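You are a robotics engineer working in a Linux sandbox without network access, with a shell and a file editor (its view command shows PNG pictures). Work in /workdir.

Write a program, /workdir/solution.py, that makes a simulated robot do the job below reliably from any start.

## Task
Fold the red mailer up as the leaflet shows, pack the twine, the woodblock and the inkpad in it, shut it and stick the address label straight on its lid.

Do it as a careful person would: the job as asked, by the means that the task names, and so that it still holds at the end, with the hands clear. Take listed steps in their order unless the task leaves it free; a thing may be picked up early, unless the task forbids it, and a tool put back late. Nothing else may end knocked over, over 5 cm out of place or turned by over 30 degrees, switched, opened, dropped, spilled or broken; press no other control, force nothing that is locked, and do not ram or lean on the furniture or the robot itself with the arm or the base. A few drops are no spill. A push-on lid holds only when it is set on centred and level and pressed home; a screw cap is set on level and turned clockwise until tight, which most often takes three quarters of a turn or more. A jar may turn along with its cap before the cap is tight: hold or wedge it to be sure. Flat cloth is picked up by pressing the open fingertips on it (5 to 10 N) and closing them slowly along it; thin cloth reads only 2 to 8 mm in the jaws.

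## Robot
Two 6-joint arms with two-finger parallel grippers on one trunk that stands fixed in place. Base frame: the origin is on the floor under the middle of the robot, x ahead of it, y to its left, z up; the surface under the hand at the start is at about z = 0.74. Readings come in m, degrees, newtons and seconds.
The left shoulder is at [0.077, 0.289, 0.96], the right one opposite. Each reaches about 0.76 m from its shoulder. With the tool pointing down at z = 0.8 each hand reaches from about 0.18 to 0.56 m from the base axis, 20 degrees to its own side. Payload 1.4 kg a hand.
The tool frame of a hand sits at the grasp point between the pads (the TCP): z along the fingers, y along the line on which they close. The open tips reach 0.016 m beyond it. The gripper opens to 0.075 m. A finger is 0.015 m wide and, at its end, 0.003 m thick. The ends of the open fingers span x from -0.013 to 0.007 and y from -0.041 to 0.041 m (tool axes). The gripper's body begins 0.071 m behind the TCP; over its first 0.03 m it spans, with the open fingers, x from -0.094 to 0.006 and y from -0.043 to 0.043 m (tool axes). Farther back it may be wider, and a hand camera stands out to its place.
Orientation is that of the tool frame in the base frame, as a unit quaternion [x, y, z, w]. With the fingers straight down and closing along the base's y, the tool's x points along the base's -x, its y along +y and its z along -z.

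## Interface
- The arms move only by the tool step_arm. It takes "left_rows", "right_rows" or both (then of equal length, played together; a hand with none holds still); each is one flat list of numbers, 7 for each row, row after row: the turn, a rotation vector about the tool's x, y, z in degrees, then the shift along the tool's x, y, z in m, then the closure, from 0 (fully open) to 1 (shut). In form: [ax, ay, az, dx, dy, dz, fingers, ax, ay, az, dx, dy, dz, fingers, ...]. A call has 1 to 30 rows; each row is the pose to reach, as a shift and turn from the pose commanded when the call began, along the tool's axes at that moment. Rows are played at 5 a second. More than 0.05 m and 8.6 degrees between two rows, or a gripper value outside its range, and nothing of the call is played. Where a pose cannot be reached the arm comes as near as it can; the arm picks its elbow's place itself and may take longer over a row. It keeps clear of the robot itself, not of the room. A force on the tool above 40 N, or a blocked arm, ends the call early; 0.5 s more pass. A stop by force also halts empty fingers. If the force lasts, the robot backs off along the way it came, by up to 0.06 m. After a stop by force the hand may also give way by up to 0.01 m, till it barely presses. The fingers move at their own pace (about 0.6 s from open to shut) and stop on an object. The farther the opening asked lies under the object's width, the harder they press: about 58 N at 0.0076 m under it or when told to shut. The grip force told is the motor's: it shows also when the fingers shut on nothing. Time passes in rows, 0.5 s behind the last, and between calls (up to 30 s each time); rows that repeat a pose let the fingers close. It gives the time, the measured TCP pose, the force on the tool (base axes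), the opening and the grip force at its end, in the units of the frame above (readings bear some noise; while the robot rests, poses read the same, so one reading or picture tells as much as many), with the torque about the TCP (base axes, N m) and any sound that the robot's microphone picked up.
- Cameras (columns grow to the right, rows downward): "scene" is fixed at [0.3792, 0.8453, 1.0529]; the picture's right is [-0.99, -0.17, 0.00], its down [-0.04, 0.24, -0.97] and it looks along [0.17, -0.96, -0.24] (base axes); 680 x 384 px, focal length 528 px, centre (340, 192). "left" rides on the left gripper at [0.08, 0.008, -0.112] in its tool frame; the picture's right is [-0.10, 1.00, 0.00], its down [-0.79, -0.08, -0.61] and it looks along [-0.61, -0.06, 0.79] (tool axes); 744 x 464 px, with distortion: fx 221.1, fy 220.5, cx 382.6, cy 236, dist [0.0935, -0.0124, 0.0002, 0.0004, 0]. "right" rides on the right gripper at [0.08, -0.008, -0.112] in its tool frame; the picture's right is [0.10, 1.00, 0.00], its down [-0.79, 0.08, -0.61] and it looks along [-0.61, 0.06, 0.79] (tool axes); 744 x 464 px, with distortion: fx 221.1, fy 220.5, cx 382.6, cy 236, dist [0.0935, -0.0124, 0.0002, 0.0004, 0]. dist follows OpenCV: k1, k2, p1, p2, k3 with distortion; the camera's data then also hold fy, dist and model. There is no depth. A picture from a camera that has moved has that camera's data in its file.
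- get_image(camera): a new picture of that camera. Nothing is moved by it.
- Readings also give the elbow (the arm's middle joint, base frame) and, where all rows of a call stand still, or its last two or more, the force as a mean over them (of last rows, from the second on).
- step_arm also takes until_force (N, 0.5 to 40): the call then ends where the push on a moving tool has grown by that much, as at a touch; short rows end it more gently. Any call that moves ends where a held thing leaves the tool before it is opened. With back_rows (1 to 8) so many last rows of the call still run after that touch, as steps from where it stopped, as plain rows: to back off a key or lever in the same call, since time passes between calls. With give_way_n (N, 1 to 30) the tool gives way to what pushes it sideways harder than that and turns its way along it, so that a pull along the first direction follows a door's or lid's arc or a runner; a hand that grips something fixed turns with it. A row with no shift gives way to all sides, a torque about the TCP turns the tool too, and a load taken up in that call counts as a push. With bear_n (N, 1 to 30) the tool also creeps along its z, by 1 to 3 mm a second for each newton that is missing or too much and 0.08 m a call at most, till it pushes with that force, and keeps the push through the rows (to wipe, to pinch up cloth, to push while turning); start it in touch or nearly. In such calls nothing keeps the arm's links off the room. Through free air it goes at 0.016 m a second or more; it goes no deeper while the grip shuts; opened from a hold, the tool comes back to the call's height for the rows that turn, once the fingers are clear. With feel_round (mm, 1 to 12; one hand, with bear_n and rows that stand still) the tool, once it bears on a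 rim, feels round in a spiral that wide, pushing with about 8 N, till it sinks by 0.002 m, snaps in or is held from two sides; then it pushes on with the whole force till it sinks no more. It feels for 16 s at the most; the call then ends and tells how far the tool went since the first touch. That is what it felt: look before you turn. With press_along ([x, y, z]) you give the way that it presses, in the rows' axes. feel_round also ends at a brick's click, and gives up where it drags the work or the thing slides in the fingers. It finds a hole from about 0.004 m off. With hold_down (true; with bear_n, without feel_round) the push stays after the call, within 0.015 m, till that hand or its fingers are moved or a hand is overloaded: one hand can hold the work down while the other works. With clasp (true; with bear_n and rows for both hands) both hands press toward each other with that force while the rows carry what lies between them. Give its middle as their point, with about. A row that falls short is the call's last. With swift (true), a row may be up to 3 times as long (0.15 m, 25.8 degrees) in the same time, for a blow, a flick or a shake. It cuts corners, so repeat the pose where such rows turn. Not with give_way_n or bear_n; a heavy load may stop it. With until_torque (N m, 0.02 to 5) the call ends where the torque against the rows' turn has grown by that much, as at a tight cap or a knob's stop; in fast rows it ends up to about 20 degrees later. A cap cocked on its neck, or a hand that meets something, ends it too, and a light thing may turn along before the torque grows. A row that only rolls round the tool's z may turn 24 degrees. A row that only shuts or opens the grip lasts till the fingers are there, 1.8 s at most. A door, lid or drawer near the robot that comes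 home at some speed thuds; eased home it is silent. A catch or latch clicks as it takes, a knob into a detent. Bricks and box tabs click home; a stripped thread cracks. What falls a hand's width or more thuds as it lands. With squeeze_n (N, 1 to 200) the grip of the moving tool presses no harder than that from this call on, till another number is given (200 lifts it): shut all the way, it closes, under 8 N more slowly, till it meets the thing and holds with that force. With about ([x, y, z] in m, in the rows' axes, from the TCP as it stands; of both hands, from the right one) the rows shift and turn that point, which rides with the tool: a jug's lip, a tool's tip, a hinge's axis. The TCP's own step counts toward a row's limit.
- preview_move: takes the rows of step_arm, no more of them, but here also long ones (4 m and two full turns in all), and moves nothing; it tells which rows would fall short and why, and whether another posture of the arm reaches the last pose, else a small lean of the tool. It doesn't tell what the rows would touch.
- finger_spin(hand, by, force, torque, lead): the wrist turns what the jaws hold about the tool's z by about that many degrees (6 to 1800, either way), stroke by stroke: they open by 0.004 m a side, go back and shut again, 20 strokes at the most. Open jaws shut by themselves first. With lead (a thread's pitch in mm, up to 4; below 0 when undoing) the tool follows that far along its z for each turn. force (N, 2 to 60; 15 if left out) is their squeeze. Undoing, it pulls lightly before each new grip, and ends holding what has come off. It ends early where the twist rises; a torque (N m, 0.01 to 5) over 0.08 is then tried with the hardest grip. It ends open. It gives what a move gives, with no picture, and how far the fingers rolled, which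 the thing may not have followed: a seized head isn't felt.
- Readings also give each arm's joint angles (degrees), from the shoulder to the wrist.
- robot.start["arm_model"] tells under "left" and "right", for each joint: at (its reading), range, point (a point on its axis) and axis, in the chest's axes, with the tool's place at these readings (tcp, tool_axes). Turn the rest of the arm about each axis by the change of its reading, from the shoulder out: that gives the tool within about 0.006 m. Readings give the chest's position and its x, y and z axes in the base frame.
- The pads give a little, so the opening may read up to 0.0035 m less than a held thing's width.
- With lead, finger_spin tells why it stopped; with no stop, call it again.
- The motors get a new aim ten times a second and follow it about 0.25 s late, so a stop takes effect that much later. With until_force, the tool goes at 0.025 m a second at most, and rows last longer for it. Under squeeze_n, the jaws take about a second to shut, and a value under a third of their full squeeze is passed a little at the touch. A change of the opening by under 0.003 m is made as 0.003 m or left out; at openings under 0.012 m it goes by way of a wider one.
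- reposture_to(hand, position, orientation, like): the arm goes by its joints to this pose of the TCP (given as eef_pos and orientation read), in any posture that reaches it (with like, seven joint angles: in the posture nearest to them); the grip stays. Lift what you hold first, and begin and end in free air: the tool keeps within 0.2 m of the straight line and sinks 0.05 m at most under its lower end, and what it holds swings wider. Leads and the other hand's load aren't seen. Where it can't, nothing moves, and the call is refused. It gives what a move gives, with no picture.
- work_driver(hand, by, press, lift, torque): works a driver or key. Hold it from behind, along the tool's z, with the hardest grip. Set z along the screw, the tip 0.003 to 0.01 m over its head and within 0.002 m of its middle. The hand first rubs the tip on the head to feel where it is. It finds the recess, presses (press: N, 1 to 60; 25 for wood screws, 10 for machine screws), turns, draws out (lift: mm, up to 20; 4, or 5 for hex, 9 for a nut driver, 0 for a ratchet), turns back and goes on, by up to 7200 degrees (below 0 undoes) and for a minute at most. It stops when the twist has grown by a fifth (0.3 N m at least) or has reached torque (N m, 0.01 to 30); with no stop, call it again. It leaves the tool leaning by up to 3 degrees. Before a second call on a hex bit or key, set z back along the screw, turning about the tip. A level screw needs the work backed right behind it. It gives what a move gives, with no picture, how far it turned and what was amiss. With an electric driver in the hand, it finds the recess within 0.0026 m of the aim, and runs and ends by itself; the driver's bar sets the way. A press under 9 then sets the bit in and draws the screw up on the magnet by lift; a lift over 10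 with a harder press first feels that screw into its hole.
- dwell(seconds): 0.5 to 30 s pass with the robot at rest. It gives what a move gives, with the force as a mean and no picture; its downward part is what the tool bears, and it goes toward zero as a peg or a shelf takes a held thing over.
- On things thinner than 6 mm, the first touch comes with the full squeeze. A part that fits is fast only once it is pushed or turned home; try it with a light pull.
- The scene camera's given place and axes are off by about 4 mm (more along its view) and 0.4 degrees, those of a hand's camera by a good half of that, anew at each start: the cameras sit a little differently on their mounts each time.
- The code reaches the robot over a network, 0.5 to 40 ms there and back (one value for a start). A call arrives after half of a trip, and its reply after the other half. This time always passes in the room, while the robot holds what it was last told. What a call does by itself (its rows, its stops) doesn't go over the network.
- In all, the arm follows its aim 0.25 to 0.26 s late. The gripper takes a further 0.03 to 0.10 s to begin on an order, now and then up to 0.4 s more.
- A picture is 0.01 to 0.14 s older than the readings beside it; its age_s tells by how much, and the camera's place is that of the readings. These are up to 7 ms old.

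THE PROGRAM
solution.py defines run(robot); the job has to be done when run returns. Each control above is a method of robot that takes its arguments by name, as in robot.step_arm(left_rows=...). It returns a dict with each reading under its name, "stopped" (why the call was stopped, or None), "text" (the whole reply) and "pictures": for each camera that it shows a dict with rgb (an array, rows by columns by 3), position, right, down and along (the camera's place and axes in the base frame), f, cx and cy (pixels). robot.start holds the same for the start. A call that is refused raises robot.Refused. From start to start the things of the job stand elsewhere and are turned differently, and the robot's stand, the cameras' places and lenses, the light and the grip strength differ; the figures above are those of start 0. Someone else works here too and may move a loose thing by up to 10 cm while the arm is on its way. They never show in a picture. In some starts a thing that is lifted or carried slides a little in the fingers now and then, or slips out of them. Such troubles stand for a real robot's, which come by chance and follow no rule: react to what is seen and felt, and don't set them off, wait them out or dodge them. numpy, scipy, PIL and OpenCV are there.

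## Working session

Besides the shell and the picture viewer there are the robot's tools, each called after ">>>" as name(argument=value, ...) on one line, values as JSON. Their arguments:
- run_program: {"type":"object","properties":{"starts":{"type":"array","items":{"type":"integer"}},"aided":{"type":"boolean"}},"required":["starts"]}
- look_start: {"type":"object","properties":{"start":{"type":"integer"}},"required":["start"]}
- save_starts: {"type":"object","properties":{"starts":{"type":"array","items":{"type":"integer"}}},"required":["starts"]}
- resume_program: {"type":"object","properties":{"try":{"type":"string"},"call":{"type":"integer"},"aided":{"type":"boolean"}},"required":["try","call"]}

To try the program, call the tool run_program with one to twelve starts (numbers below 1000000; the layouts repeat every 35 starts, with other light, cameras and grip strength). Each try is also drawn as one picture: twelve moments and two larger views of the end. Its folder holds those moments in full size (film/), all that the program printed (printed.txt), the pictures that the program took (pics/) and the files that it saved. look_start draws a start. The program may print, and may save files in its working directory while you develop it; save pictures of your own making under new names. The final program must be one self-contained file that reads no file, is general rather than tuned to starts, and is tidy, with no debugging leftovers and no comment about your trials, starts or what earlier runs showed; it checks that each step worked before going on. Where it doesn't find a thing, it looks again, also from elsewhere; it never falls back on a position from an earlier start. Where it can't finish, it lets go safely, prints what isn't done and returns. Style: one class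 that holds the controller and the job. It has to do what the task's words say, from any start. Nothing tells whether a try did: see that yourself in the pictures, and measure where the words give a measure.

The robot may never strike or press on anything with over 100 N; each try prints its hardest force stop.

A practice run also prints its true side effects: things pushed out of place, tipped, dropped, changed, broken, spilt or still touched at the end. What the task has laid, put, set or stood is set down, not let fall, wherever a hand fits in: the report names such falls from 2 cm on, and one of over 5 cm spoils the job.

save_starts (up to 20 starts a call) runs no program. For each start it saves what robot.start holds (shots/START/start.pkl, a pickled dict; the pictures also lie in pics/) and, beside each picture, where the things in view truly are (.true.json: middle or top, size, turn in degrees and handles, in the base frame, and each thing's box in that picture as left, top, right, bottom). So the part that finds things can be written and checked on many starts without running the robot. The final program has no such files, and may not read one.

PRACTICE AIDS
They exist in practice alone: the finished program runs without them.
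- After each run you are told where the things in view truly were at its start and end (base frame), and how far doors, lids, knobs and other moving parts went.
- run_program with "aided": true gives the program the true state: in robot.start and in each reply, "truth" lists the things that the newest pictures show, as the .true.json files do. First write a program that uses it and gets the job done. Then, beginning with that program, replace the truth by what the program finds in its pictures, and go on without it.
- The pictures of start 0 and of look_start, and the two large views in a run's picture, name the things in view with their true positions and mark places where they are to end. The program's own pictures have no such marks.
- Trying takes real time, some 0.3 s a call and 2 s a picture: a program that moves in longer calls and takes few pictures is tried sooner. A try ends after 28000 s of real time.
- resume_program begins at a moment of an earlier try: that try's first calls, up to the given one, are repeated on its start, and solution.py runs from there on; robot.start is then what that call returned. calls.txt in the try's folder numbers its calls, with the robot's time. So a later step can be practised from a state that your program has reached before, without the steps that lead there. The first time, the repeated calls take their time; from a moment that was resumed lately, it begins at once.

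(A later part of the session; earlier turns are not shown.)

```bash
cd /workdir && cat src/10_core.py src/20_survey.py
```

```text
class Job:
    def __init__(self, robot):
        self.robot = robot
        self.now = robot.start
        self.cmd = {hand: self.read(hand) for hand in HANDS}
        self.gap = dict.fromkeys(HANDS, OPEN)
        self.mirror = 1
        self.blocks = {"trunk": TRUNK}
        self.things = {}
        self.map = dict.fromkeys(("edge", "low", "tall"), np.ones(MAP.shape[:2]))
        self.balance = {}
        self.x = np.r_[ARM_USUAL, ARM_USUAL, np.zeros(12 + len(CREASES))]
        self.cov = np.diag(np.r_[ARM_SPREAD, ARM_SPREAD, [0.4] * 3, [4, 4, 8], [0.1] * (6 + len(CREASES))] ** 2)

    # ------------------------------------------------------------------ moving

    def read(self, hand):
        return pose(self.now[f"{hand}_eef_pos"], Rotation.from_quat(self.now[f"{hand}_orientation"]).as_matrix())

    def real(self, hand, reading):
        """The fingertips' real pose for a tool pose as the motors have it."""
        return true_tool(hand, self.x[PART[hand]], arm_angles(hand, reading)[0]) @ pose(TIP)

    def as_read(self, hand, tip):
        """The tool pose that the motors must have for the fingertips to be at a real pose."""
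        reading = tip @ pose(-TIP)
        for _ in range(3):
            q = arm_angles(hand, reading)[0]
            reading = tip @ pose(-TIP) @ inv(true_tool(hand, self.x[PART[hand]], q)) @ arm_chain(hand, q)[2]
        return reading

    def tip(self, hand):
        return self.real(hand, self.read(hand))

    def aim(self, hand):
        return self.real(hand, self.cmd[hand])

    def pushing(self, hand, tip, force, point=None):
        """Where to aim the fingertips so that the soft joints leave them at a pose, pushing with a force."""
        q = arm_angles(hand, self.as_read(hand, tip))[0]
        points, axes, _ = arm_chain(hand, q)
        torques = (axes * np.cross((tip[:3, 3] if point is None else point) - points, force)).sum(1)
        return self.real(hand, arm_chain(hand, q + torques / STIFFNESS)[2])

    def ahead(self, hand, tip):
        """Where to aim the fingertips so that they get to a pose if they trail their aim as they do now."""
        lag = self.aim(hand)[:3, 3] - self.tip(hand)[:3, 3]
        return pose(lag * min(1.0, 0.022 / (np.linalg.norm(lag) + 1e-9))) @ tip

    def margin(self, hand, tip):
        return arm_angles(hand, self.as_read(hand, tip))[1]

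    def rows_to(self, hand, stations, speed):
        """Rows (motor pose, gap) through stations: fingertip poses, or (pose, gap) pairs."""
        rows, last, gap = [], self.cmd[hand], self.gap[hand]
        for station in stations:
            tip, new_gap = station if isinstance(station, tuple) else (station, gap)
            goal = last if tip is None else self.as_read(hand, tip)
            step = inv(last) @ goal
            count = int(max(np.linalg.norm(step[:3, 3]) * 5 / speed, np.linalg.norm(turn_of(step)) / 8.3)) + 1
            rows += [(blend(last, goal, t), gap + t * (new_gap - gap)) for t in np.arange(1, count + 1) / count]
            last, gap = goal, new_gap
        if min(arm_angles(hand, T)[1] for T, _ in rows) < min(0.5, arm_angles(hand, self.cmd[hand])[1] - 0.2):
            raise Trouble(f"the {hand} arm cannot reach that far")
        return rows

    def play(self, paths, speed=0.24, carrying=False):
        """Move hands through their stations together. Returns whether all of it was played."""
        rows = {hand: self.rows_to(hand, stations, speed) for hand, stations in paths.items()}
        length = max(map(len, rows.values()))
        rows = {hand: own + own[-1:] * (length - len(own)) for hand, own in rows.items()}
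        for first in range(0, length, 30):
            flat, begin = {}, dict(self.cmd)
            for hand, own in rows.items():
                steps = [(inv(begin[hand]) @ T, gap) for T, gap in own[first:first + 30]]
                flat[f"{hand}_rows"] = [float(v) for D, gap in steps
                                        for v in (*turn_of(D), *D[:3, 3], np.clip(1 - gap / OPEN, 0, 1))]
                self.cmd[hand], self.gap[hand] = own[first:first + 30][-1]
            self.now = self.robot.step_arm(**flat)
            if self.now["stopped"] or "out of reach" in self.now["text"]:
                self.cmd = {hand: self.read(hand) for hand in HANDS}
                row = re.search(r"in row (\d+).*left the tool", self.now["text"])
                if carrying or not row:
                    return False
                # Card that gives way between the fingers ends a call too; both hands then take up their aims again.
                rest = {hand: rows[hand][min(first + int(row[1]), length) - 1:] if hand in rows
                        else [(begin[hand], self.gap[hand])] for hand in HANDS}
                return self.play({hand: [(self.real(hand, T), gap) for T, gap in rest[hand]] for hand in HANDS})
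        return True

    def move(self, hand, *stations, **options):
        return self.play({hand: stations}, **options)

    def fingers(self, hand, gap, **options):
        self.move(hand, (None, gap), None, **options)

    def wait(self, seconds):
        self.now = self.robot.dwell(seconds=seconds)

    def settle(self, hand, tip):
        """Make up for what the joints fall short of a pose in free air."""
        for _ in range(3):
            miss = inv(self.tip(hand)) @ tip
            if np.linalg.norm(miss[:3, 3]) < 0.0025 and np.linalg.norm(turn_of(miss)) < 1.5:
                break
            self.move(hand, self.aim(hand) @ blend(np.eye(4), miss, 0.8))

    def room_gaps(self, balls):
        """For each fixed obstacle, its distance from each ball."""
        gaps = {name: block_gap(balls, *block) for name, block in self.blocks.items()}
        gaps["tall"] = map_value(self.map["tall"], balls) - balls[..., 3] + 0.3 * (balls[..., 2] - TABLE)
        return gaps

    def gaps(self, hand, balls):
        """For each obstacle, its distance from each of an arm's balls."""
        other = OTHER[hand]
        gaps = self.room_gaps(balls)
        gaps.update({name: block_gap(balls, placed(self.things[name]), [*THINGS[name][3][0][0].max(0), 0.018])
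                     for name in GOODS if name in self.things})
        gaps.update({name: panel_gap(balls, name, T) for name, T in panel_frames(self.box(), self.angles()).items()})
        gaps["arm"] = ball_gap(balls, arm_balls(other, self.tip(other), self.gap[other]))
        gaps["table"] = balls[..., 2] - balls[..., 3] - TABLE
        return gaps

    def clearance(self, hand, tips, gap, but=()):
        balls = np.array([arm_balls(hand, tip, gap) for tip in tips])
        return np.min([gaps for name, gaps in self.gaps(hand, balls).items() if name not in but], axis=0).min(1)

    def ease(self, hand, tips, gap, but=()):
        """How much room each of some poses leaves, to obstacles and (2 mm for a degree) to the joints' limits."""
        return np.minimum(self.clearance(hand, tips, gap, but), [0.002 * self.margin(hand, tip) for tip in tips])

    def route(self, hand, goal, gap):
        """Fingertip poses along a short way to a goal that keeps clear of all that is known."""
        ends = [self.aim(hand), goal]
        first, last = (arm_angles(hand, T @ pose(-TIP))[0] for T in ends)
        at_ends = self.clearance(hand, ends, gap)

        def trace(*knots):
            steps = [a + t * (b - a) for a, b in zip(knots, knots[1:])
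                     for t in np.linspace(0, 1, int(np.abs((b - a) * JOINT_LEVER).sum() / 2) + 2)[1:]]
            tips = np.array([arm_chain(hand, q)[2] @ pose(TIP) for q in steps])
            needed = np.min([np.minimum(c + 0.15 * np.linalg.norm(tips[:, :3, 3] - T[:3, 3], axis=1), 0.025)
                             for c, T in zip(at_ends, ends)], axis=0)
            return tips if (self.clearance(hand, tips, gap) > needed - 0.003).all() else None

        rng = np.random.default_rng(0)
        ways = [[first, last]]
        for spread in np.linspace(0.03, 1, 700):
            shares = np.sort(rng.uniform(-0.2, 1.2, rng.integers(1, 3))).clip(0, 1)
            vias = [first + t * (last - first) + spread * rng.normal([0, -20, 0, 0, 0, 0], 25) for t in shares]
            ways.append([first, *np.clip(vias, Q_LOW + [9, 9, 30, 9, 9, 9], Q_HIGH - 9), last])
        for knots in sorted(ways, key=lambda way: np.linalg.norm(np.diff(way, axis=0) * JOINT_LEVER, axis=1).sum()):
            if len(knots) == 2 or self.clearance(hand, [arm_chain(hand, q)[2] @ pose(TIP) for q in knots[1:-1]],
                                                 gap).min() > min(*at_ends, 0.025):
                tips = trace(*knots)
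                if tips is not None:
                    return [*tips[1:-1:2], goal]
        raise Trouble(f"there is no free way for the {hand} hand")

    def go(self, hand, goal, gap=0.0):
        """Travel through free air."""
        for _ in range(3):
            if self.move(hand, *[(tip, gap) for tip in self.route(hand, goal, max(gap, self.gap[hand]))]):
                return
        raise Trouble(f"the {hand} hand is held up on its way")

    def park(self, *hands):
        """Take hands out of the way, to where their cameras overlook the table."""
        for hand in hands:
            self.go(hand, pose([0.29, 0.34 * SIDE[hand], 0.94], hand_axes(-55 * SIDE[hand], 15)))

    def let_go(self, hand, gap, back=0.05):
        """Stop pushing, open the fingers and draw them straight back."""
        self.move(hand, (self.tip(hand), gap), None, self.tip(hand) @ pose([0, 0, -back]), speed=0.12)

    def lift(self, *hands, height=0.025):
        self.play({hand: [raised(self.tip(hand), height)] for hand in hands})

    def press(self, hand, tip, force=18.0):
        """Set the shut fingertips on the card and bear down on it."""
        self.go(hand, raised(tip, 0.012))
        self.settle(hand, raised(tip, 0.012))
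        self.move(hand, raised(tip, -0.002), None, self.pushing(hand, tip, -force * UP), speed=0.05)

    # ------------------------------------------------------------------ seeing

    def view(self, camera, picture=None):
        picture = picture or self.robot.get_image(camera=camera)["pictures"][camera]
        if camera not in self.balance:
            view = make_view(picture, 1)
            rgb = sample(view["rgb"], project(view, ground_grid((0.48, -0.05), 0.25, 0.01, TABLE)))
            ratio = WOOD / np.median(np.r_[rgb[is_wood(rgb) & (rgb[..., 0] < 250)], [WOOD]], axis=0)
            self.balance[camera] = ratio / ratio[0]
        view = make_view(picture, self.balance[camera])
        view.update(camera=camera, given=view["pose"])
        if camera in HANDS:
            view["q"] = arm_angles(camera, self.read(camera))[0]
        view["pose"] = self.camera_pose(view, self.x)
        view["straight"] = straighten(view)
        return view

    @staticmethod
    def camera_pose(view, x):
        e = x[PART[view["camera"]]]
        if view["camera"] == "scene":
            return view["given"] @ pose(e[3:] / 1000, turned(e[:3]))
        mount = camera_mount(view["camera"]) @ pose(e[9:12] / 1000, turned(e[6:9]))
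        return true_tool(view["camera"], e, view["q"]) @ mount

    def box(self, x=None):
        """The mailer's frame: the middle of its base, halfway through the card."""
        e = (self.x if x is None else x)[PART["box"]]
        return pose(e[3:] / 1000, turned([e[0], e[1], 0]) @ rot("z", e[2]))

    def angles(self, x=None):
        return dict(zip(CREASES, (self.x if x is None else x)[56:]))

    def forget(self, index, spread, value=None):
        self.cov[index, :] = self.cov[:, index] = 0
        self.cov[index, index] = spread ** 2
        if value is not None:
            self.x[index] = value

    def expect(self, crease, angle, spread):
        self.forget(CREASE_AT[crease], spread, angle)

    def box_moved(self, mm, degrees, place=None):
        """Widen the doubt about where the mailer lies, around a new place (x, y, yaw) if one is given."""
        if place is not None:
            self.x[PART["box"]] = 0, 0, place[2], 1000 * place[0], 1000 * place[1], 1000 * (TABLE + CARD / 2)
        for index, spread in zip(range(50, 56), (0.05, 0.05, degrees, mm, mm, 0.1)):
            self.forget(index, spread)

    def find_edges(self, view, frames, reach):
        """Match the model's outline with the picture. Gives samples, their room points, found pixels, normals."""
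        eye = view["pose"][:3, 3]
        T = np.array([frames[name] for name in EDGE_PANEL])
        middle = np.einsum("nij,nj->ni", T[:, :3, :3], EDGE_POINT) + T[:, :3, 3]
        out, face = np.einsum("nij,nj->ni", T[:, :3, :3], EDGE_NORMAL), T[:, :3, 2]
        along = np.cross(face, out)
        aside = unit(np.cross(along, middle - eye))
        aside *= np.sign((aside * out).sum(1))[:, None]
        points = middle + face * CARD / 2 * np.sign((aside * face).sum(1))[:, None]
        pixel = np.linalg.norm(points - eye, axis=1)[:, None] / view["focal"][0]
        free = (first_hit(frames, eye, points + aside * pixel * np.array([0.7, 3.5])[:, None, None])[0] < 0).all(0)
        at = project(view, points)
        tangent = unit(project(view, points + 0.001 * along) - at)
        normal = np.c_[tangent[:, 1], -tangent[:, 0]]
        normal *= np.sign(((project(view, points + 0.001 * aside) - at) * normal).sum(1))[:, None]
        steps = np.arange(-reach - 3, reach + 3.01, 0.5)
        strip = sample(view["rgb"], at[:, None] + steps[:, None] * normal[:, None])
        other = (redness(strip) < 0.22) & (strip[..., 1] > 75)
        level = strip[..., 1] - 0.5 * strip[..., 0]
        rise = (level[:, 7:-5] - level[:, 5:-7]) * (is_card(strip)[:, :-12] & other[:, 12:])
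        best, each = rise.argmax(1), np.arange(len(at))
        good = free & (rise[each, best] > 3) & (best > 0) & (best < rise.shape[1] - 1)
        slopes = np.diff(level)[each[:, None], best[:, None] + np.arange(3, 9)].clip(0) + 1e-6
        shift = steps[best + 6] + 0.5 * (slopes @ np.arange(-2.5, 3)) / slopes.sum(1)
        return np.flatnonzero(good), points[good], (at + shift[:, None] * normal)[good], normal[good]

    def edge_equations(self, view, x, reach):
        """Misses of the model's outline in a picture (pixels), and how they change with the estimate."""
        view["pose"] = camera = self.camera_pose(view, x)
        frames = panel_frames(self.box(x), self.angles(x))
        found, points, pixels, normals = self.find_edges(view, frames, reach)
        at = project(view, points)
        slope = np.stack([((project(view, points + 1e-4 * d) - at) * normals).sum(1) / 1e-4 for d in np.eye(3)], 1)
        J = np.zeros((len(found), len(x)))
        part = PART[view["camera"]]
        for k in range(part.start, part.stop):
            nudged = self.camera_pose(view, x + 0.01 * (np.arange(len(x)) == k))
            J[:, k] = ((apply(camera @ inv(nudged), points) - points) * slope).sum(1) / 0.01
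        J[:, 50:53] = np.radians(np.cross(points - frames["base"][:3, 3], slope))
        J[:, 53:56] = slope / 1000
        for name in CREASES:
            _, hinge, axis, _ = PANELS[name]
            carried = np.isin(EDGE_PANEL[found], [n for n in CREASES if name in lineage(n)])
            swing = np.cross(frames[name][:3, :3] @ axis, points - apply(frames[name], hinge))
            J[:, CREASE_AT[name]] = carried * np.radians((swing * slope).sum(1))
        trust = np.where(EDGE_CUT[found], 1.0, 0.5)
        return np.nan_to_num(((pixels - at) * normals).sum(1) * trust), np.nan_to_num(J * trust[:, None])

    def fit(self, views, reach=12):
        """Update the estimate with pictures of the mailer. Returns how many edge points agree with it."""
        prior, x = np.linalg.inv(self.cov), self.x.copy()
        for span in [r for r in (32, 32, 20, 12, 12, 7, 4, 3, 3) if r <= reach]:
            misses, J = map(np.concatenate, zip(*(self.edge_equations(view, x, span) for view in views)))
            scale = max(0.6, span / 5)
            weights = 1 / (scale ** 2 + misses ** 2) / 4
            information = prior + J.T @ (weights[:, None] * J)
            x += np.linalg.solve(information, J.T @ (weights * misses) + prior @ (self.x - x))
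        self.x, self.cov = x, np.linalg.inv(information)
        for view in views:
            view["pose"] = self.camera_pose(view, x)
        return int((np.abs(misses) < 1).sum())

    def likeness(self, views, x):
        frames = panel_frames(self.box(x), self.angles(x))
        return sum(overlap(view, frames) for view in views)

    def look(self, *cameras, scan=()):
        """Take pictures and update the estimate: first by the silhouette, which finds a mailer that was moved and
        the creases to scan (name, lowest and highest angle), then by the edges."""
        views = [self.view(camera) for camera in cameras or HANDS]
        x, best = self.x.copy(), self.likeness(views, self.x)

        def improve(changes, gain):
            nonlocal x, best
            trials = [np.where(np.arange(len(x)) == index, value, x) for index, value in changes]
            scores = [self.likeness(views, trial) for trial in trials]
            better = max(scores) > best + gain
            if better:
                x, best = trials[np.argmax(scores)], max(scores)
            return better

        for step in (16, 8, 4):
            for crease, low, high in scan:
                improve([(CREASE_AT[crease], angle) for angle in np.linspace(low, high, 96 // step)], 60)
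            while improve([(index, x[index] + way * size) for way in (-1, 1)
                           for index, size in ((52, step / 3), (53, step), (54, step))], 100):
                pass
        if np.abs(x - self.x)[52:55] @ [3, 1, 1] > 10:
            self.box_moved(4, 2, place_of(self.box(x)))
        for crease, _, _ in scan:
            self.expect(crease, x[CREASE_AT[crease]], 4)
        self.fit(views)
        return views

    def at(self, point, heading=0.0, lean=0.0, tilt=0.0, frame=None):
        """A fingertip pose from mailer coordinates in mm, mirrored left to right if the work is."""
        if self.mirror < 0:
            heading, tilt = 180 - heading, -tilt
        frame = self.box() if frame is None else frame
        return frame @ pose(np.multiply(point, [self.mirror, 1, 1]) / 1000, hand_axes(heading, lean, tilt))

    def lid(self, back, angle):
        """The lid's frame: the middle of its crease, z along the lid, y out of its outer face."""
        return panel_frames(self.box(), {"back": back, "lid": angle})["lid"] @ pose([0, 0.114, 0], rot("x", -90))

    def way(self, vector):
        """A direction or force from mailer axes, mirrored likewise."""
        return self.box()[:3, :3] @ np.multiply(vector, [self.mirror, 1, 1])

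    # ------------------------------------------------------------------ finding things

    def watch(self, hand, spot, distance=0.15):
        """Take a picture of a spot with a hand's camera."""
        tips = [pose(spot, hand_axes(heading, lean)) @ pose([-0.02, 0, -distance])
                for heading in range(-150, 151, 30) for lean in (0, 20, 40, 55)]
        frames, now = panel_frames(self.box(), self.angles()), inv(self.tip(hand))
        eyes = [apply(tip, camera_mount(hand)[:3, 3] - TIP) for tip in tips]
        cost = [0.00005 * np.linalg.norm(turn_of(now @ tip)) - 0.02 * unit(eye - spot)[2]
                + 0.02 * (first_hit(frames, eye, np.array([spot]))[1][0] < 0.9) for tip, eye in zip(tips, eyes)]
        self.go(hand, tips[np.argmax(self.ease(hand, tips, OPEN).clip(None, 0.03) - cost)], OPEN)
        return self.view(hand)

    def locate(self, name):
        """Look for a thing where it was last seen, and then all over its side of the table."""
        hand, z = LEFT if name in GOODS else RIGHT, TABLE + THINGS[name][0]
        spots = [(0.45, 0.2), (0.3, 0.15), (0.62, 0.2), (0.55, 0.0)] if name in GOODS else \
            [(0.45, -0.38), (0.28, -0.5), (0.6, -0.4), (0.12, -0.62)]
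        for spot in [self.things[name][:2], *spots]:
            for distance, half in ((0.17, 0.17), (0.12, 0.06)):
                try:
                    likeness, place = find_thing(self.watch(hand, [*spot, z], distance), name, np.array(spot), half)
                except Trouble:
                    break
                self.seen(name, likeness, place)  # dev
                if likeness < 0.6 or map_value(self.map["edge"], place) < -0.06:
                    break
                if np.linalg.norm(place[:2] - spot) < 0.04 and likeness > 0.68:
                    self.things[name] = place
                    return
                spot = place[:2]
        raise Trouble(f"the {name} is not to be seen")

    def survey(self):
        """Find the blank, gauge both arms against its outline, and map the table with what lies on it."""
        views = [self.view(camera, picture) for camera, picture in self.robot.start["pictures"].items()]
        self.box_moved(15, 5, (0.42, 0, 0))
        self.park(*HANDS)
        views += [self.view(camera) for camera in (*HANDS, "scene")]
        share, place = find_blank(views[-3:])
        if share < 0.4:
            views = [self.watch(hand, [0.42, 0.1 * SIDE[hand], TABLE], 0.22) for hand in HANDS]
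            share, place = find_blank(views)
        if share < 0.4:
            raise Trouble("the flat mailer is not to be seen")
        self.box_moved(15, 5, place)
        self.fit(views[-3:], 32)
        middle = np.array([0.385, np.clip(place[1], -0.08, 0.06), TABLE])
        for hand in HANDS:
            for x, y, z, heading, lean, tilt in GAUGING:
                side = SIDE[hand]
                self.move(hand, pose(middle + [x, side * y, z], hand_axes(side * heading, lean, side * tilt)), None)
                views.append(self.view(hand))
                self.fit(views[-1:], 20)
            self.park(hand)
        self.say('gauged')  # dev
        for view in views:
            view["pose"] = self.camera_pose(view, self.x)
        for name, centre in (*((name, (0.47, 0.15)) for name in GOODS), ("label", (0.38, -0.42))):
            finds = [find_thing(view, name, np.array(centre), 0.33) for view in views[:6]
                     if view["camera"] != (RIGHT if name in GOODS else LEFT)]
            support = [sum(max(likeness - 0.5, 0) for likeness, other in finds if np.hypot(*(other - place)[:2]) < 0.025)
                       for _, place in finds]
            self.things[name] = finds[np.argmax(support)][1]
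            self.seen(name, max(support), self.things[name])  # dev
            if max(support) < 0.55:
                self.locate(name)
        feeder = placed(self.things["label"], TABLE + 0.0375) @ pose([0, 0.031, 0])
        self.blocks["feeder"] = feeder, np.array([0.06, 0.072, 0.038])
        known = (blank_gap(self.box(), MAP) < 0.02) | (np.linalg.norm(MAP - feeder[:3, 3], axis=-1) < 0.15)
        for name in GOODS:
            known |= np.linalg.norm(MAP[..., :2] - self.things[name][:2], axis=-1) < 0.05
        self.map = map_table(views, np.array([self.box()[:2, 3], *(self.things[name][:2] for name in GOODS)]), known)
        self.show_map(views)  # dev
```

```bash
cd /workdir && sed -i '203s/.*/    def fold_ear(self, hand, wall):/' src/30_fold.py && cat src/25_goods.py src/27_site.py
```

```text
    # ------------------------------------------------------------------ handling the goods

    @staticmethod
    def hold(place, turn, lean, level=TABLE):
        """The fingertip pose that holds one of the goods at a place."""
        return placed(place, level + 0.013) @ pose(R=hand_axes(turn, lean)) @ pose([0.002, 0, 0.005])

    def best_hold(self, name, place, leans, turns=None):
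        """The room that the best way to hold a thing at a place leaves, with its turn and lean."""
        width, own_turns, _, _ = GOODS[name]
        ways = [(turn, lean) for turn in turns or own_turns for lean in leans]
        tips = [self.hold(place, *way) for way in ways]
        room = np.minimum(self.ease(LEFT, tips, width + 0.024, (name, "table", *self.flat_panels())),
                          self.ease(LEFT, [raised(tip, 0.04) for tip in tips], width + 0.024, (name, "table")))
        best = np.argmax(room.clip(None, 0.025) + 0.1 * room - [0.0001 * lean for _, lean in ways])
        return room[best], *ways[best]

    def flat_panels(self):
        return [name for name in PANELS if all(abs(self.angles()[crease]) < 3 for crease in lineage(name))]

    def draw_nearer(self, name):
        """Bear on a thing that is too far off to be gripped and draw it toward the shoulder."""
        spot = placed(self.things[name], TABLE + 0.018)[:3, 3]
        hand = min(HANDS, key=lambda hand: np.linalg.norm(spot - arm_base(hand)))
        out = unit((spot - arm_base(hand)) * [1, 1, 0])
        heading = np.degrees(np.arctan2(out[1], out[0]))
        tips = [pose(spot - 0.004 * out, hand_axes(heading - 90 * s, lean, s * tilt))
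                for s in (-1, 1) for tilt in (20, 35, 45, 55) for lean in (0, 20)]
        self.park(OTHER[hand])
        tip = tips[np.argmax(self.ease(hand, tips, 0, (name, "table")))]
        self.press(hand, tip, 5)
        self.move(hand, self.pushing(hand, pose(-0.075 * out) @ tip, -5 * UP - 2 * out), speed=0.05)
        self.lift(hand, height=0.04)
        self.things[name][:2] -= 0.07 * out[:2]

    def pick_up(self, name, turn, lean):
        """Grip a thing, after a last look from just above it, and lift it. Returns whether it is in the hand."""
        width, gap = GOODS[name][0], min(GOODS[name][0] + 0.028, OPEN)
        self.go(LEFT, self.hold(self.things[name], turn, lean) @ pose([0, 0, -0.05]), gap)
        likeness, place = find_thing(self.view(LEFT), name, self.things[name], 0.03)
        self.seen(name, likeness, place)  # dev
        change = wrap(place[2] - self.things[name][2], GOODS[name][1][1]) * (name != "twine")
        if likeness < 0.6 or abs(change) > 25:
            return False
        self.things[name] = np.array([*place[:2], self.things[name][2] + change])
        tip = self.hold(self.things[name], turn, lean)
        self.move(LEFT, tip @ pose([0, 0, -0.02]), raised(tip, 0.003), speed=0.1)
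        self.settle(LEFT, tip)
        self.fingers(LEFT, width - 0.007)
        self.say('gripped', hands=[LEFT])  # dev
        self.move(LEFT, raised(tip, 0.035), speed=0.1, carrying=True)
        return self.holds(name)

    def holds(self, name):
        return abs(self.now["left_finger_gap"] - GOODS[name][0]) < 0.0055 and self.now["left_grip_force"] > 8

    def put_down(self, name, tip, height):
        """Lower a thing that is held over a pose, let go of it and draw the fingers back."""
        if self.move(LEFT, tip @ pose([0, 0, -0.014]), speed=0.1, carrying=True):
            self.settle(LEFT, raised(tip, 0.008))
            self.move(LEFT, raised(self.aim(LEFT), -0.011), speed=0.04)
        self.say('down', hands=[LEFT])  # dev
        self.move(LEFT, (None, GOODS[name][0] + 0.007), None, self.aim(LEFT) @ pose([0, 0, -height]), speed=0.12)

    def carry(self, name, goal):
        """Take a thing in the hand to a pose. Returns whether it is still held."""
        return self.move(LEFT, *self.route(LEFT, goal, GOODS[name][0] + 0.01), speed=0.2, carrying=True) and self.holds(name)

    def set_aside(self, name, room):
        """Move a thing to a handy spot of the table. room: for each map cell, how far it is from where it must not be."""
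        for other in GOODS:
            if other != name:
                room = np.minimum(room, np.linalg.norm(MAP[..., :2] - self.things[other][:2], axis=-1) - 0.035)
        reach = np.linalg.norm(MAP - arm_base(LEFT) * [1, 1, 0] - TABLE * UP, axis=-1)
        room = np.min([room, self.map["edge"] + 0.02, self.map["low"] - 0.03, MAP[..., 0] - 0.19, 0.68 - reach,
                       MAP[..., 1] + 0.1], axis=0)
        for _ in range(6):
            self.locate(name)
            merit = room.clip(None, 0.06) - 0.03 * np.linalg.norm(MAP[..., :2] - self.things[name][:2], axis=-1)
            spot = MAP[np.unravel_index((merit - 0.05 * np.abs(reach - 0.43)).argmax(), merit.shape)]
            goal = (*spot[:2], 0)
            ways = [(self.best_hold(name, self.things[name], [lean]), self.best_hold(name, goal, [lean], range(-90, 91, 30)))
                    for lean in (0, 12, 24, 36)]
            (ease, turn, lean), (_, heading, _) = max(ways, key=lambda way: min(way[0][0], way[1][0], 0.015))
            self.note('aside', name, spot[:2] * 1000, 'room %.3f ease %.3f' % (map_value(room, spot), ease), turn, lean, heading)  # dev
            if ease < 0.004:
                self.draw_nearer(name)
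                continue
            tip = self.hold(goal, heading, lean)
            if self.pick_up(name, turn, lean) and self.carry(name, tip @ pose([0, 0, -0.045])):
                self.put_down(name, tip, 0.05)
                self.things[name] = np.array([*spot[:2], heading - turn])
                return
            self.let_go(LEFT, OPEN, 0.02)
            self.things[name][:2] = self.tip(LEFT)[:2, 3]
        raise Trouble(f"the {name} could not be moved")

    def packed(self, name):
        """Whether a thing is seen lying in the mailer."""
        self.go(LEFT, self.at([0, -10, 105], 90, 40), OPEN)
        self.box_moved(3, 1.5)
        likeness, place = find_thing(self.look()[0], name, self.box()[:3, 3], 0.075, TABLE + CARD)
        self.seen(name, likeness, place)  # dev
        if likeness > 0.6 and (np.abs(apply(inv(self.box()), [*place[:2], TABLE])[:2]) < [0.07, 0.045]).all():
            self.things[name] = place
            return True
        return False

    def pack(self, name):
        _, _, (x, y), lean = GOODS[name]
        self.mirror = 1
        self.park(RIGHT)

        def slot():
            return self.hold(place_of(self.box() @ pose([x / 1000, y / 1000, 0])), 90, lean, TABLE + CARD)

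        for _ in range(6):
            self.locate(name)
            ease, turn, _ = self.best_hold(name, self.things[name], [lean])
            self.note('pack', name, 'ease %.3f' % ease, turn)  # dev
            if ease < 0.004:
                beside = apply(inv(self.box()), MAP)
                self.set_aside(name, np.maximum(np.abs(beside[..., 0]) - 0.13, -beside[..., 1] - 0.1))
                continue
            if self.pick_up(name, turn, lean) and self.carry(name, slot() @ pose([0, 0, -0.1])):
                self.box_moved(2, 1)
                self.look()
                self.move(LEFT, slot() @ pose([0, 0, -0.08]), speed=0.1, carrying=True)
                self.put_down(name, slot(), 0.1)
            else:
                self.let_go(LEFT, OPEN, 0.02)
                self.things[name][:2] = self.tip(LEFT)[:2, 3]
            if self.packed(name):
                return
        raise Trouble(f"the {name} could not be packed")

    # ------------------------------------------------------------------ laying the blank ready

    def card_room(self, box, shifts=np.zeros((1, 3))):
        """How far the flat blank stays from fixed things, at a pose and shifted from it."""
        rim = apply(box, EDGE_POINT[EDGE_CUT][::4]) + shifts[:, None]
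        feeder = block_gap(np.concatenate([rim, 0 * rim[..., :1]], -1), *self.blocks["feeder"])
        return np.minimum(feeder, map_value(self.map["low"], rim)).min(1)

    def site_balls(self, place, poses):
        return np.array([arm_balls(hand, self.at(*station, placed(place)), 0.02)
                         for hand in HANDS for station in poses[hand]])

    def choose_site(self, usual, poses, supports, flat):
        """The place near the usual one that leaves the hands room for some poses and the mailer on the table."""
        best = -np.inf, None
        shifts = [np.array([x, y, yaw]) for x in np.arange(-0.03, 0.07, 0.015) for y in np.arange(-0.14, 0.21, 0.02)
                  for yaw in (-30, -20, -10, 0, 10, 20)]
        for cost, shift in sorted((np.linalg.norm(shift * [0.2, 0.08, 0.0006]), tuple(shift)) for shift in shifts):
            place = np.add(usual, shift)
            box = placed(place)
            room = min(0.025, self.card_room(box)[0] if flat else 1,
                       map_value(self.map["edge"], apply(box, np.c_[supports, np.zeros(len(supports))] / 1000)).min())
            if room - cost > best[0]:
                room = min(room, *(gaps.min() for gaps in self.room_gaps(self.site_balls(place, poses)).values()))
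            if room - cost > best[0]:
                room = min(room, *(0.002 * self.margin(hand, self.at(*station, box))
                                   for hand in HANDS for station in poses[hand]))
            if room - cost > best[0]:
                best = room - cost, place
        self.note('site', best[1] * [1000, 1000, 1], '%.3f' % best[0])  # dev
        return best[1]

    def plan_slide(self, goal):
        """Poses of the flat blank, in small steps to a place, that keep it on the table and off other things."""
        start = place_of(self.box())
        first, last = (apply(placed(place), HUB) for place in (start, goal))
        shifts, short = ground_grid((0, 0), 0.12, 0.015, 0).reshape(-1, 3), wrap(goal[2] - start[2])
        goods = np.array([placed(self.things[name])[:3, 3] for name in GOODS])
        plans = []
        for turn in [short] + [short - 360 * np.sign(short)] * int(abs(short) > 140):
            count = int(max(abs(turn) / 10, np.linalg.norm(last - first) / 0.03)) + 1
            path, merits, shift = [], [], np.zeros(3)
            for i in range(1, count + 1):
                hub = first + (last - first) * i / count
                box = placed([*hub[:2], start[2] + turn * i / count], TABLE + CARD / 2) @ pose(-HUB)
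                room = np.min([self.card_room(box, shifts), map_value(self.map["edge"], hub + shifts) - 0.06,
                               0.1 - np.abs(hub[0] + shifts[:, 0] - 0.42)], axis=0)
                merit = (room.clip(None, 0.025) + 0.15 * blank_gap(box, goods - shifts[:, None]).clip(-0.02, 0.045).sum(1)
                         - 0.03 * np.linalg.norm(shifts, axis=1) - 0.04 * np.linalg.norm(shifts - shift, axis=1)
                         - (np.linalg.norm(shifts, axis=1) > 0.04 * (count - i) + 1e-6))
                shift = shifts[merit.argmax()]
                path.append(pose(shift) @ box)
                merits.append(merit.max())
            plans.append((min(merits) + np.mean(merits) - 0.0001 * abs(turn), path))
        return max(plans, key=lambda plan: plan[0])[1]

    def slide(self, path, spots):
        """Bear on two spots of the mailer and slide it along as many of some poses as both hands can follow."""
        path = [self.box(), *path]

        def bearing(hand, point):
            out = (point - arm_base(hand))[:2]
            lean = np.clip(170 * (np.linalg.norm(out) - 0.4), -8, 35)
            return pose(point, rot(np.cross([*unit(out), 0], UP), lean) @ hand_axes(-15 * SIDE[hand], 0, -8 * SIDE[hand]))

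        tracks = {hand: [] for hand in HANDS}
        for hand in HANDS:
            for spot in spots:
                track = []
                for box in path[:11]:
                    tip = bearing(hand, apply(box, np.divide(spot, 1000)))
                    balls = arm_balls(hand, tip, 0)
                    if (map_value(self.map["edge"], tip[:3, 3]) < 0.025 or arm_angles(hand, tip @ pose(-TIP))[1] < 12
                            or min(gaps.min() for gaps in self.room_gaps(balls).values()) < 0.015):
                        break
                    track.append((tip, balls))
                tracks[hand].append(track)
        best = 0, None
        for left in tracks[LEFT]:
            for right in tracks[RIGHT]:
                pairs = []
                for (a, own), (b, other) in zip(left, right):
                    if a[1, 3] - b[1, 3] < 0.08 or ball_gap(own, other).min() < 0.035:
                        break
                    pairs.append((a, b))
                if len(pairs) > 1:
                    a, b = (tip[:3, 3] for tip in pairs[0])
                    merit = (len(pairs) - 1) * min(np.linalg.norm(a - b), 0.26) - 0.1 * abs(a[0] + b[0] - 0.8)
                    best = max(best, (merit + 1, pairs), key=lambda entry: entry[0])
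        if best[1] is None:
            raise Trouble("the hands cannot both reach the mailer")
        strokes = {}
        for hand, tips in zip(HANDS, zip(*best[1])):
            if ball_gap(arm_balls(hand, tips[0], 0), arm_balls(OTHER[hand], self.tip(OTHER[hand]), 0)).min() < 0.04:
                self.park(OTHER[hand])
            self.go(hand, raised(tips[0], 0.015))
            strokes[hand] = [raised(tips[0], -0.002), self.pushing(hand, tips[0], -7 * UP), None]
            strokes[hand] += [self.pushing(hand, b, 4 * unit(b[:3, 3] - a[:3, 3] + 1e-6) - 7 * UP)
                              for a, b in zip(tips, tips[1:])]
        for stations in strokes.values():
            moving = [stations[1], *stations[3:]]
            stations[3:] = [blend(a, b, t) for a, b in zip(moving, moving[1:]) for t in (1 / 3, 2 / 3, 1)]
        self.play(strokes)
        self.say('slid', hands=HANDS)  # dev
        self.lift(*HANDS, height=0.06)
        self.box_moved(10, 4, place_of(path[len(best[1]) - 1]))
        self.look(*HANDS, "scene")

    def lies_at(self, place):
        miss = place_of(self.box()) - place
        return np.hypot(*miss[:2]) < 0.012 and abs(wrap(miss[2])) < 4

    def lay_ready(self):
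        """Choose where to fold, clear the goods out of the way and slide the blank there."""
        self.wall_site, self.side_site = self.choose_site(*WALL_SITE, True), self.choose_site(*SIDE_SITE, False)
        turning = [blend(placed(self.wall_site), placed(self.side_site), t) for t in np.linspace(0, 1, 9)]
        flaps = [np.linalg.norm((np.abs(apply(inv(box), MAP)[..., :2]) - [0.212, 0.06]).clip(0), axis=-1) for box in turning]
        balls = np.concatenate([*self.site_balls(self.wall_site, WALL_SITE[1]), *self.site_balls(self.side_site, SIDE_SITE[1])])
        low = [np.linalg.norm(MAP[..., :2] - ball[:2], axis=-1) - ball[3] for ball in balls if ball[2] - ball[3] < TABLE + 0.026]
        room = np.min([blank_gap(box, MAP) for box in [*self.plan_slide(self.wall_site), turning[-1]]] + flaps + low, axis=0)
        for name in sorted(GOODS, key=lambda name: map_value(room, self.things[name])):
            if map_value(room, self.things[name]) < 0.036:
                self.set_aside(name, np.minimum(room, blank_gap(self.box(), MAP)))
        self.park(LEFT)
        self.box_moved(2, 1)
        self.look(*HANDS, "scene")
        for _ in range(9):
            if self.lies_at(self.wall_site):
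                return
            self.slide(self.plan_slide(self.wall_site), BLANK_SPOTS)
        raise Trouble("the blank would not slide into place")
```

```bash
cd /workdir && cat src/30_fold.py
```

```text
    # ------------------------------------------------------------------ folding

    def pry(self, hand, edge, heading, inward, bear=18, push=9, rolls=(7, 14, 21)):
        """Bend a flat flap up far enough for a finger to get under it.

        One finger bears on the card behind the crease, the other grips the flap's edge, and the hand rolls over
        the first. inward is 1 if the card lies to the left of the heading, else -1."""
        rim = self.at([*edge, 0], heading)
        side = inward * self.mirror
        into = side * rim[:3, 1]

        def station(spot, gap, roll, push=0.0, bear=0.0):
            tip = pose(spot, rim[:3, :3] @ rot("x", side * roll)) @ pose([0, -side * gap / 2, 0])
            return self.pushing(hand, tip, push * into - bear * UP, spot)

        spot = rim[:3, 3] + 0.071 * into + CARD / 2 * UP
        self.go(hand, station(spot + 0.02 * UP, OPEN, -2.8), OPEN)
        self.move(hand, station(spot + 0.006 * UP, OPEN, -2.8), None)
        self.settle(hand, station(spot + 0.006 * UP, OPEN, -2.8))
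        self.move(hand, station(spot - 0.003 * UP, OPEN, -4), None, station(spot, OPEN, -4, 0, bear),
                  (station(spot, 0.071, -4, push, bear), 0.069), (station(spot, 0.069, -3.5, push, bear), 0.0635), speed=0.05)
        for roll in rolls:
            width = self.now[f"{hand}_finger_gap"] - 0.001
            spot[:2] = apply(self.tip(hand), [0, side * width / 2, 0])[:2]
            self.move(hand, (station(spot, width, roll, push, bear), width - 0.004), speed=0.04)
        self.wait(3)
        self.say('held', hands=[hand])  # dev
        self.move(hand, (station(spot - 0.002 * UP, OPEN, roll), OPEN), None, station(spot + 0.02 * UP, OPEN, 16))
        self.say('pried', hands=[hand])  # dev

    def behind(self, wall, x, angle, radius, tilt, off=3):
        """Fingertips behind the front (-1) or back (1) wall when it stands at an angle."""
        c, s = cos_sin(angle)
        return self.at([x, wall * (56.5 + radius * c + off * s), radius * s - off * c], 0, 0, -wall * tilt)

    def recheck(self, *scan, mm=3):
        """Look again with both hands' cameras, as the mailer may have shifted."""
        self.box_moved(mm, mm / 2)
        self.look(scan=scan)

    def hold_down(self, hand, *station):
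        """Bear on the card hard enough for the other hand to work on it."""
        self.go(hand, raised(self.at(*station), 0.03))
        self.recheck()
        self.press(hand, self.at(*station), 22)

    def slip_under(self, hand, x, edge, tilt):
        """Slide the lower of the slightly open fingers under a raised edge. Gives that finger's offset."""
        way = np.sign(edge)
        lower = pose([0, -0.008 * way, 0])
        outside = self.at([x, edge + 12 * way, 3.5], 0, 0, -way * tilt) @ lower
        self.move(hand, (outside, 0.016), None)
        self.settle(hand, outside)
        self.move(hand, pose(self.way([0, -0.023 * way, 0])) @ self.aim(hand), speed=0.05)
        self.say('under', hands=[hand])  # dev
        return lower

    def lift_front(self, x, angle):
        lower = self.slip_under(RIGHT, x, -114, 45)
        self.move(RIGHT, *[self.behind(-1, x, a, radius, 45, off) @ lower for a, radius, off in
                           ((25, 45, 5), (45, 45, 0), (angle, 45, 0), (45, 53, 3), (26, 72, 3))], speed=0.09)
        self.say('lifted')  # dev

    def loosen_front(self):
        """Bend the front wall up a little while the other hand still has the flat lid to bear on."""
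        for _ in range(4):
            self.go(RIGHT, self.at([30, -100, 60], 0, 0, 15), OPEN)
            self.hold_down(LEFT, [20, 135, 2], 0, 0, -30)
            self.recheck(mm=1.5)
            self.pry(RIGHT, (30, -114), 0, 1)
            self.go(RIGHT, self.at([30, -130, 30], 0, 0, 45), 0.016)
            self.expect("front", 9, 4)
            self.recheck()
            self.lift_front(30, 58)
            self.lift(LEFT)
            self.recheck(("front", 0, 40))
            if self.angles()["front"] > 17:
                return
        raise Trouble("the front wall would not come up")

    def raise_back(self):
        """Lift the lid by its tuck flap, then push the back wall well past square so that it stays up."""
        for _ in range(4):
            self.go(LEFT, self.at([0, 245, 60]), OPEN)
            self.hold_down(RIGHT, [-10, -46, 2], 0, 0, 40)
            self.expect("front", 12, 6)
            self.recheck(mm=1.5)
            self.pry(LEFT, (-35, 275), 0, -1)
            self.go(LEFT, self.at([0, 291, 30], 0, 0, -48), 0.016)
            self.expect("tuck", 9, 4)
            self.recheck()
            lower = self.slip_under(LEFT, 0, 274, 48)
            self.move(LEFT, self.behind(1, 0, 10, 201, 48) @ lower, self.behind(1, 0, 22, 199, 48) @ lower, speed=0.1)
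            self.move(LEFT, (self.behind(1, 0, 23, 199, 48), 0), None, None)
            self.say('grip', hands=[LEFT])  # dev
            self.expect("tuck", 0, 4)
            if self.now["left_finger_gap"] > 0.001:
                break
            self.lift(RIGHT)
        else:
            raise Trouble("the lid would not come up")
        radius = np.linalg.norm(1000 * apply(inv(self.box()), self.tip(LEFT)[:3, 3]) - [0, 56.5, 0])
        self.move(LEFT, *[self.pushing(LEFT, self.behind(1, 0, angle, radius, tilt) @ pose(R=rot("y", (45 - angle) / 3.5)),
                                       self.way([0, *4 * cos_sin(angle)]))
                          for angle, tilt in ((45, 40), (65, 28), (85, 18), (100, 10))], speed=0.1)
        self.wait(2)
        self.say('up')  # dev
        self.move(LEFT, self.tip(LEFT), (None, 0.04), None, self.behind(1, 0, 70, radius, 30),
                  self.behind(1, 0, 45, radius + 40, 45), speed=0.12)
        self.expect("lid", 1, 3)
        self.expect("back", 48, 6)
        self.recheck(("back", 10, 65))
        self.move(LEFT, (self.behind(1, 0, 25, 220, 45), 0), self.at([0, 110, 12], 0, 0, -45), self.at([0, 80, 15], 0, 0, -45),
                  *[self.behind(1, 0, *station) for station in ((85, 45, 40), (110, 48, 30), (125, 48, 15), (145, 48, 15))],
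                  speed=0.1)
        self.move(LEFT, self.pushing(LEFT, self.behind(1, 0, 146, 48, 15), self.way([0, -11, -15])), speed=0.05)
        self.wait(4)
        self.say('held', hands=[LEFT])  # dev
        self.move(LEFT, self.behind(1, 0, 110, 50, 25), self.behind(1, 0, 55, 75, 40), speed=0.1)
        self.lift(RIGHT)
        self.expect("back", 78, 5)
        self.expect("lid", 0, 3)
        self.expect("front", 11, 4)
        self.recheck(("back", 45, 90))

    def raise_front(self):
        for _ in range(3):
            self.go(RIGHT, self.at([-22, -135, 14], 0, 0, 44))
            self.hold_down(LEFT, [-45, 12, 2], 0, 25, 0)
            self.recheck(mm=1.5)
            if self.angles()["front"] < 35:
                self.lift_front(-22, 75)
            self.move(RIGHT, (self.at([-22, -122, 12], 0, 0, 42), 0), None, self.at([-22, -100, 12], 0, 0, 42),
                      *[self.behind(-1, -22, *station) for station in
                        ((45, 44, 42, 6), (70, 45, 42), (95, 47, 36), (115, 48, 32), (135, 48, 32))], speed=0.08)
            self.move(RIGHT, self.pushing(RIGHT, self.behind(-1, -22, 150, 48, 32), self.way([0, 12, -20])), speed=0.05)
            self.wait(4)
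            self.say('held', hands=[RIGHT])  # dev
            self.move(RIGHT, self.behind(-1, -22, 110, 50, 32), self.behind(-1, -22, 60, 60, 32), speed=0.1)
            self.lift(LEFT)
            self.expect("front", 84, 4)
            self.recheck(("front", 5, 95))
            if self.angles()["front"] > 70:
                return
        raise Trouble("the front wall would not stay up")

    def grip_card(self, hand, where, gap, back):
        """Close the fingers on a panel. where: gives the fingertips' pose from the present estimate."""
        for _ in range(3):
            self.go(hand, where() @ pose([0, 0, -back]), gap)
            self.recheck()
            self.move(hand, where() @ pose([0, 0, -0.8 * back]), where(), speed=0.1)
            self.fingers(hand, 0)
            self.say('grip', hands=[hand])  # dev
            if self.now[f"{hand}_finger_gap"] > 0.001:
                return
            self.let_go(hand, gap, back)
        raise Trouble(f"the {hand} hand could not get hold of the mailer")

    def grip_front(self, hand):
        def where():
            c, s = cos_sin(self.angles()["front"])
            return self.at([-50, -56.5 - 35 * c, 25 * s], 0, 27, -2)

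        self.grip_card(hand, where, 0.034, 0.052)

    def shift(self, hand, place, held):
        """Slide the mailer to a place by a panel that a hand holds at a given pose."""
        first, last = self.box(), placed(place, TABLE + CARD / 2)
        self.move(hand, *[blend(first, last, t) @ inv(first) @ held for t in np.linspace(0, 1, 9)], None, speed=0.1)
        self.box_moved(6, 4, place)

    def stand_by(self, hand):
        """Put a hand where its camera sees its side of the mailer."""
        self.go(hand, self.at([150, -20, 110], 135, 25, 15))

    def fold_ears(self):
        """Turn the mailer to face the robot and fold the ears of each side while the other hand holds the front."""
        self.park(RIGHT)
        for hand, self.mirror in ((RIGHT, 1), (LEFT, -1)):
            holder = OTHER[hand]
            self.grip_front(holder)
            if holder == LEFT:
                self.shift(holder, self.side_site, self.at([-50, -56.5, 25], 0, 27))
            self.move(holder, self.pushing(holder, self.at([-50, -56.5, 23], 0, 27), -9 * UP), None)
            self.expect("front", 89, 3)
            self.expect("back", 73, 5)
            self.stand_by(hand)
            self.recheck(mm=6)
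            for _ in range(3):
                walls = [wall for wall in ("back", "front") if self.angles()[f"{hand} {wall} ear"] < 50]
                for wall in walls:
                    self.fold_ear(hand, wall)
                if walls:
                    self.stand_by(hand)
                    self.expect("back", 72, 5)
                    self.recheck(*[(f"{hand} {wall} ear", 0, 100) for wall in walls])
            if holder == LEFT:
                self.let_go(holder, 0.03)
                self.park(holder)

    def fold_ear(self, hand, wall):
        """Sweep an ear in, well past square so that it springs back to square."""
        name = f"{'right' if self.mirror > 0 else 'left'} {wall} ear"
        y, leaning = 1 if wall == "back" else -1, self.angles()[wall]
        strokes = {
            "front": [(angle, radius, 47, 20, 135, 25, 15) for angle, radius in
                      ((-24, 42), (20, 42), (55, 40), (90, 36), (120, 35), (140, 35), (154, 35))],
            "back": [(-14, 46, 44, 20, 100, 45, 39), (20, 46, 44, 20, 98, 45, 39), (55, 47, 42, 20, 95, 46, 33),
                     (90, 46, 36, 18, 95, 45, 25), (120, 44, 16, 10, 95, 43, 18), (145, 44, 13, 8, 95, 42, 12),
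                     (170, 42, 13, 8, 95, 42, 9)],
        }[wall]

        def station(angle, radius, height, depth, *orientation):
            frame = inv(self.box()) @ panel_frames(self.box(), {wall: leaning if angle < 0 else 88, name: angle})[name]
            point = np.array([self.mirror * (85 + radius), y * (56.5 + height), -11]) / 1000
            tip = self.at(1000 * apply(frame, point) * [self.mirror, 1, 1], *orientation) @ pose([0, 0, depth / 1000])
            return self.pushing(hand, tip, (angle > 0) * 2 * (self.box() @ frame)[:3, 2])

        stations = [station(*stroke) for stroke in strokes]
        self.go(hand, stations[0] @ pose([0, 0, -0.04]))
        self.move(hand, *stations, speed=0.08)
        self.say('ear', hands=[hand])  # dev
        self.wait(3)
        self.move(hand, *stations[-2:1:-1], stations[2] @ pose([0, 0, -0.05]), speed=0.12)
        self.say('free')  # dev
        self.expect(name, 88, 8)

    def roll_side(self, hand, square=None):
        """Raise a side wall and roll it over the ears. square: sets the back wall upright before the last turn."""
        holder = OTHER[hand]

        def station(x, z, gap, tilt, y=0.0, lean=30.0):
            """The tip of the finger that is nearer the middle of the box is at x, z."""
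            return self.at([x, y, z], 90, lean, tilt) @ pose([0, -self.mirror * gap / 2000, 0]), gap / 1000

        def behind(centre, radius, angle):
            return np.add(centre, radius * cos_sin(angle) + 3 * cos_sin(angle - 90))

        self.go(hand, *station(228, 14, 0, 45, -25, 10))
        level, edge = self.aim(holder), self.at([-88, 0, 0])[:3, 3]
        self.move(holder, pose(edge, rot(self.way([0, 1, 0]), -8 * self.mirror)) @ pose(-edge) @ self.tip(holder), None)
        self.say('tipped')  # dev
        self.move(hand, station(222, 8, 0, 45, -25, 10), station(198, 8, 0, 45, -25, 10),
                  station(*behind((88, 0), 108, 18), 0, 45, -25, 10), speed=0.1)
        self.move(holder, level, None)
        self.say('under', hands=[hand])  # dev
        self.move(hand, *[station(*behind((88, 0), 106, angle), gap, tilt, y, lean) for angle, gap, tilt, y, lean in
                          ((35, 0, 45, -25, 15), (55, 10, 45, -20, 25), (75, 30, 40, -10, 30), (90, 45, 35, 0, 30))], speed=0.1)
        self.move(hand, *[station(*behind((88, 58), 49, angle), gap, tilt) for angle, gap, tilt in
                          ((112, 50, 30), (135, 54, 25), (158, 56, 20), (180, 56, 14))], speed=0.08)
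        self.say('r180', hands=[hand])  # dev
        if square:
            square()
        for angle, tilt in ((195, 7), (210, 1), (228, -1), (246, -1)):
            x, z = behind((81.5, 58), 43, angle)
            self.move(hand, station(x, z, 90 - x, tilt), speed=0.05)
        self.say('r246', hands=[hand])  # dev
        for part in ("outer", "top", "inner", "front ear", "back ear"):
            self.expect(f"{hand} {part}", 90, 1)

    def seat(self, hand):
        """Squeeze a rolled wall lightly and stroke it down, so that its tabs drop into their slots. True at a click."""
        self.move(hand, (self.at([85, 0, 18], 90, 30), 0.0075), None, None, speed=0.04)
        heard = self.now["text"]
        self.say('squeezed', hands=[hand])  # dev
        self.move(hand, self.at([85, 0, 6], 90, 30), None, speed=0.04)
        self.say('stroked', hands=[hand])  # dev
        return "click" in heard + self.now["text"]

    def hold_side(self, hand):
        hold = self.at([85, 0, 22], 90, 30)
        self.move(hand, (None, 0.014), None, hold, speed=0.06)
        self.fingers(hand, 0)
        self.move(hand, self.pushing(hand, hold, -8 * UP), None)

    def on_lid(self, back, lid, tilt=0):
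        """Fingertips across the lid and its flat wing."""
        return self.at([58, 0, 66], 180, 60, -tilt, self.lid(back, lid))

    def grip_lid(self, hand):
        def where():
            back = self.angles()["back"]
            return self.on_lid(back, self.angles()["lid"], max(0.3 * (86 - back), 0))

        self.grip_card(hand, where, 0.055, 0.085)

    def roll_sides(self):
        def set_back(back, lid):
            self.mirror = -1
            self.move(LEFT, self.pushing(LEFT, self.on_lid(back, lid), -6 * UP), None, speed=0.08)
            self.mirror = 1
            self.expect("back", back, 3)
            self.expect("lid", lid, 3)

        self.mirror = -1
        self.grip_lid(LEFT)
        set_back(86, -3)
        self.let_go(RIGHT, 0.03)
        self.expect("front", 85, 3)
        self.stand_by(RIGHT)
        self.recheck()
        self.roll_side(RIGHT, lambda: set_back(91, 0))
        seated = {RIGHT: self.seat(RIGHT)}
        self.hold_side(RIGHT)
        self.let_go(LEFT, 0.06, 0.085)
        self.mirror = -1
        self.expect("back", 85, 2)
        self.expect("lid", 1, 3)
        self.stand_by(LEFT)
        self.recheck()
        self.roll_side(LEFT)
        seated[LEFT] = self.seat(LEFT)
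        self.hold_side(LEFT)
        for hand, self.mirror in ((RIGHT, 1), (LEFT, -1)) * 3:
            if not seated[hand]:
                self.move(hand, (self.at([85, 0, 20], 90, 30), 0.014), None)
                seated[hand] = self.seat(hand)
                self.hold_side(hand)
        self.note('seated', seated)  # dev
        for hand in HANDS:
            self.let_go(hand, 0.025, 0.07)
        self.recheck()
```

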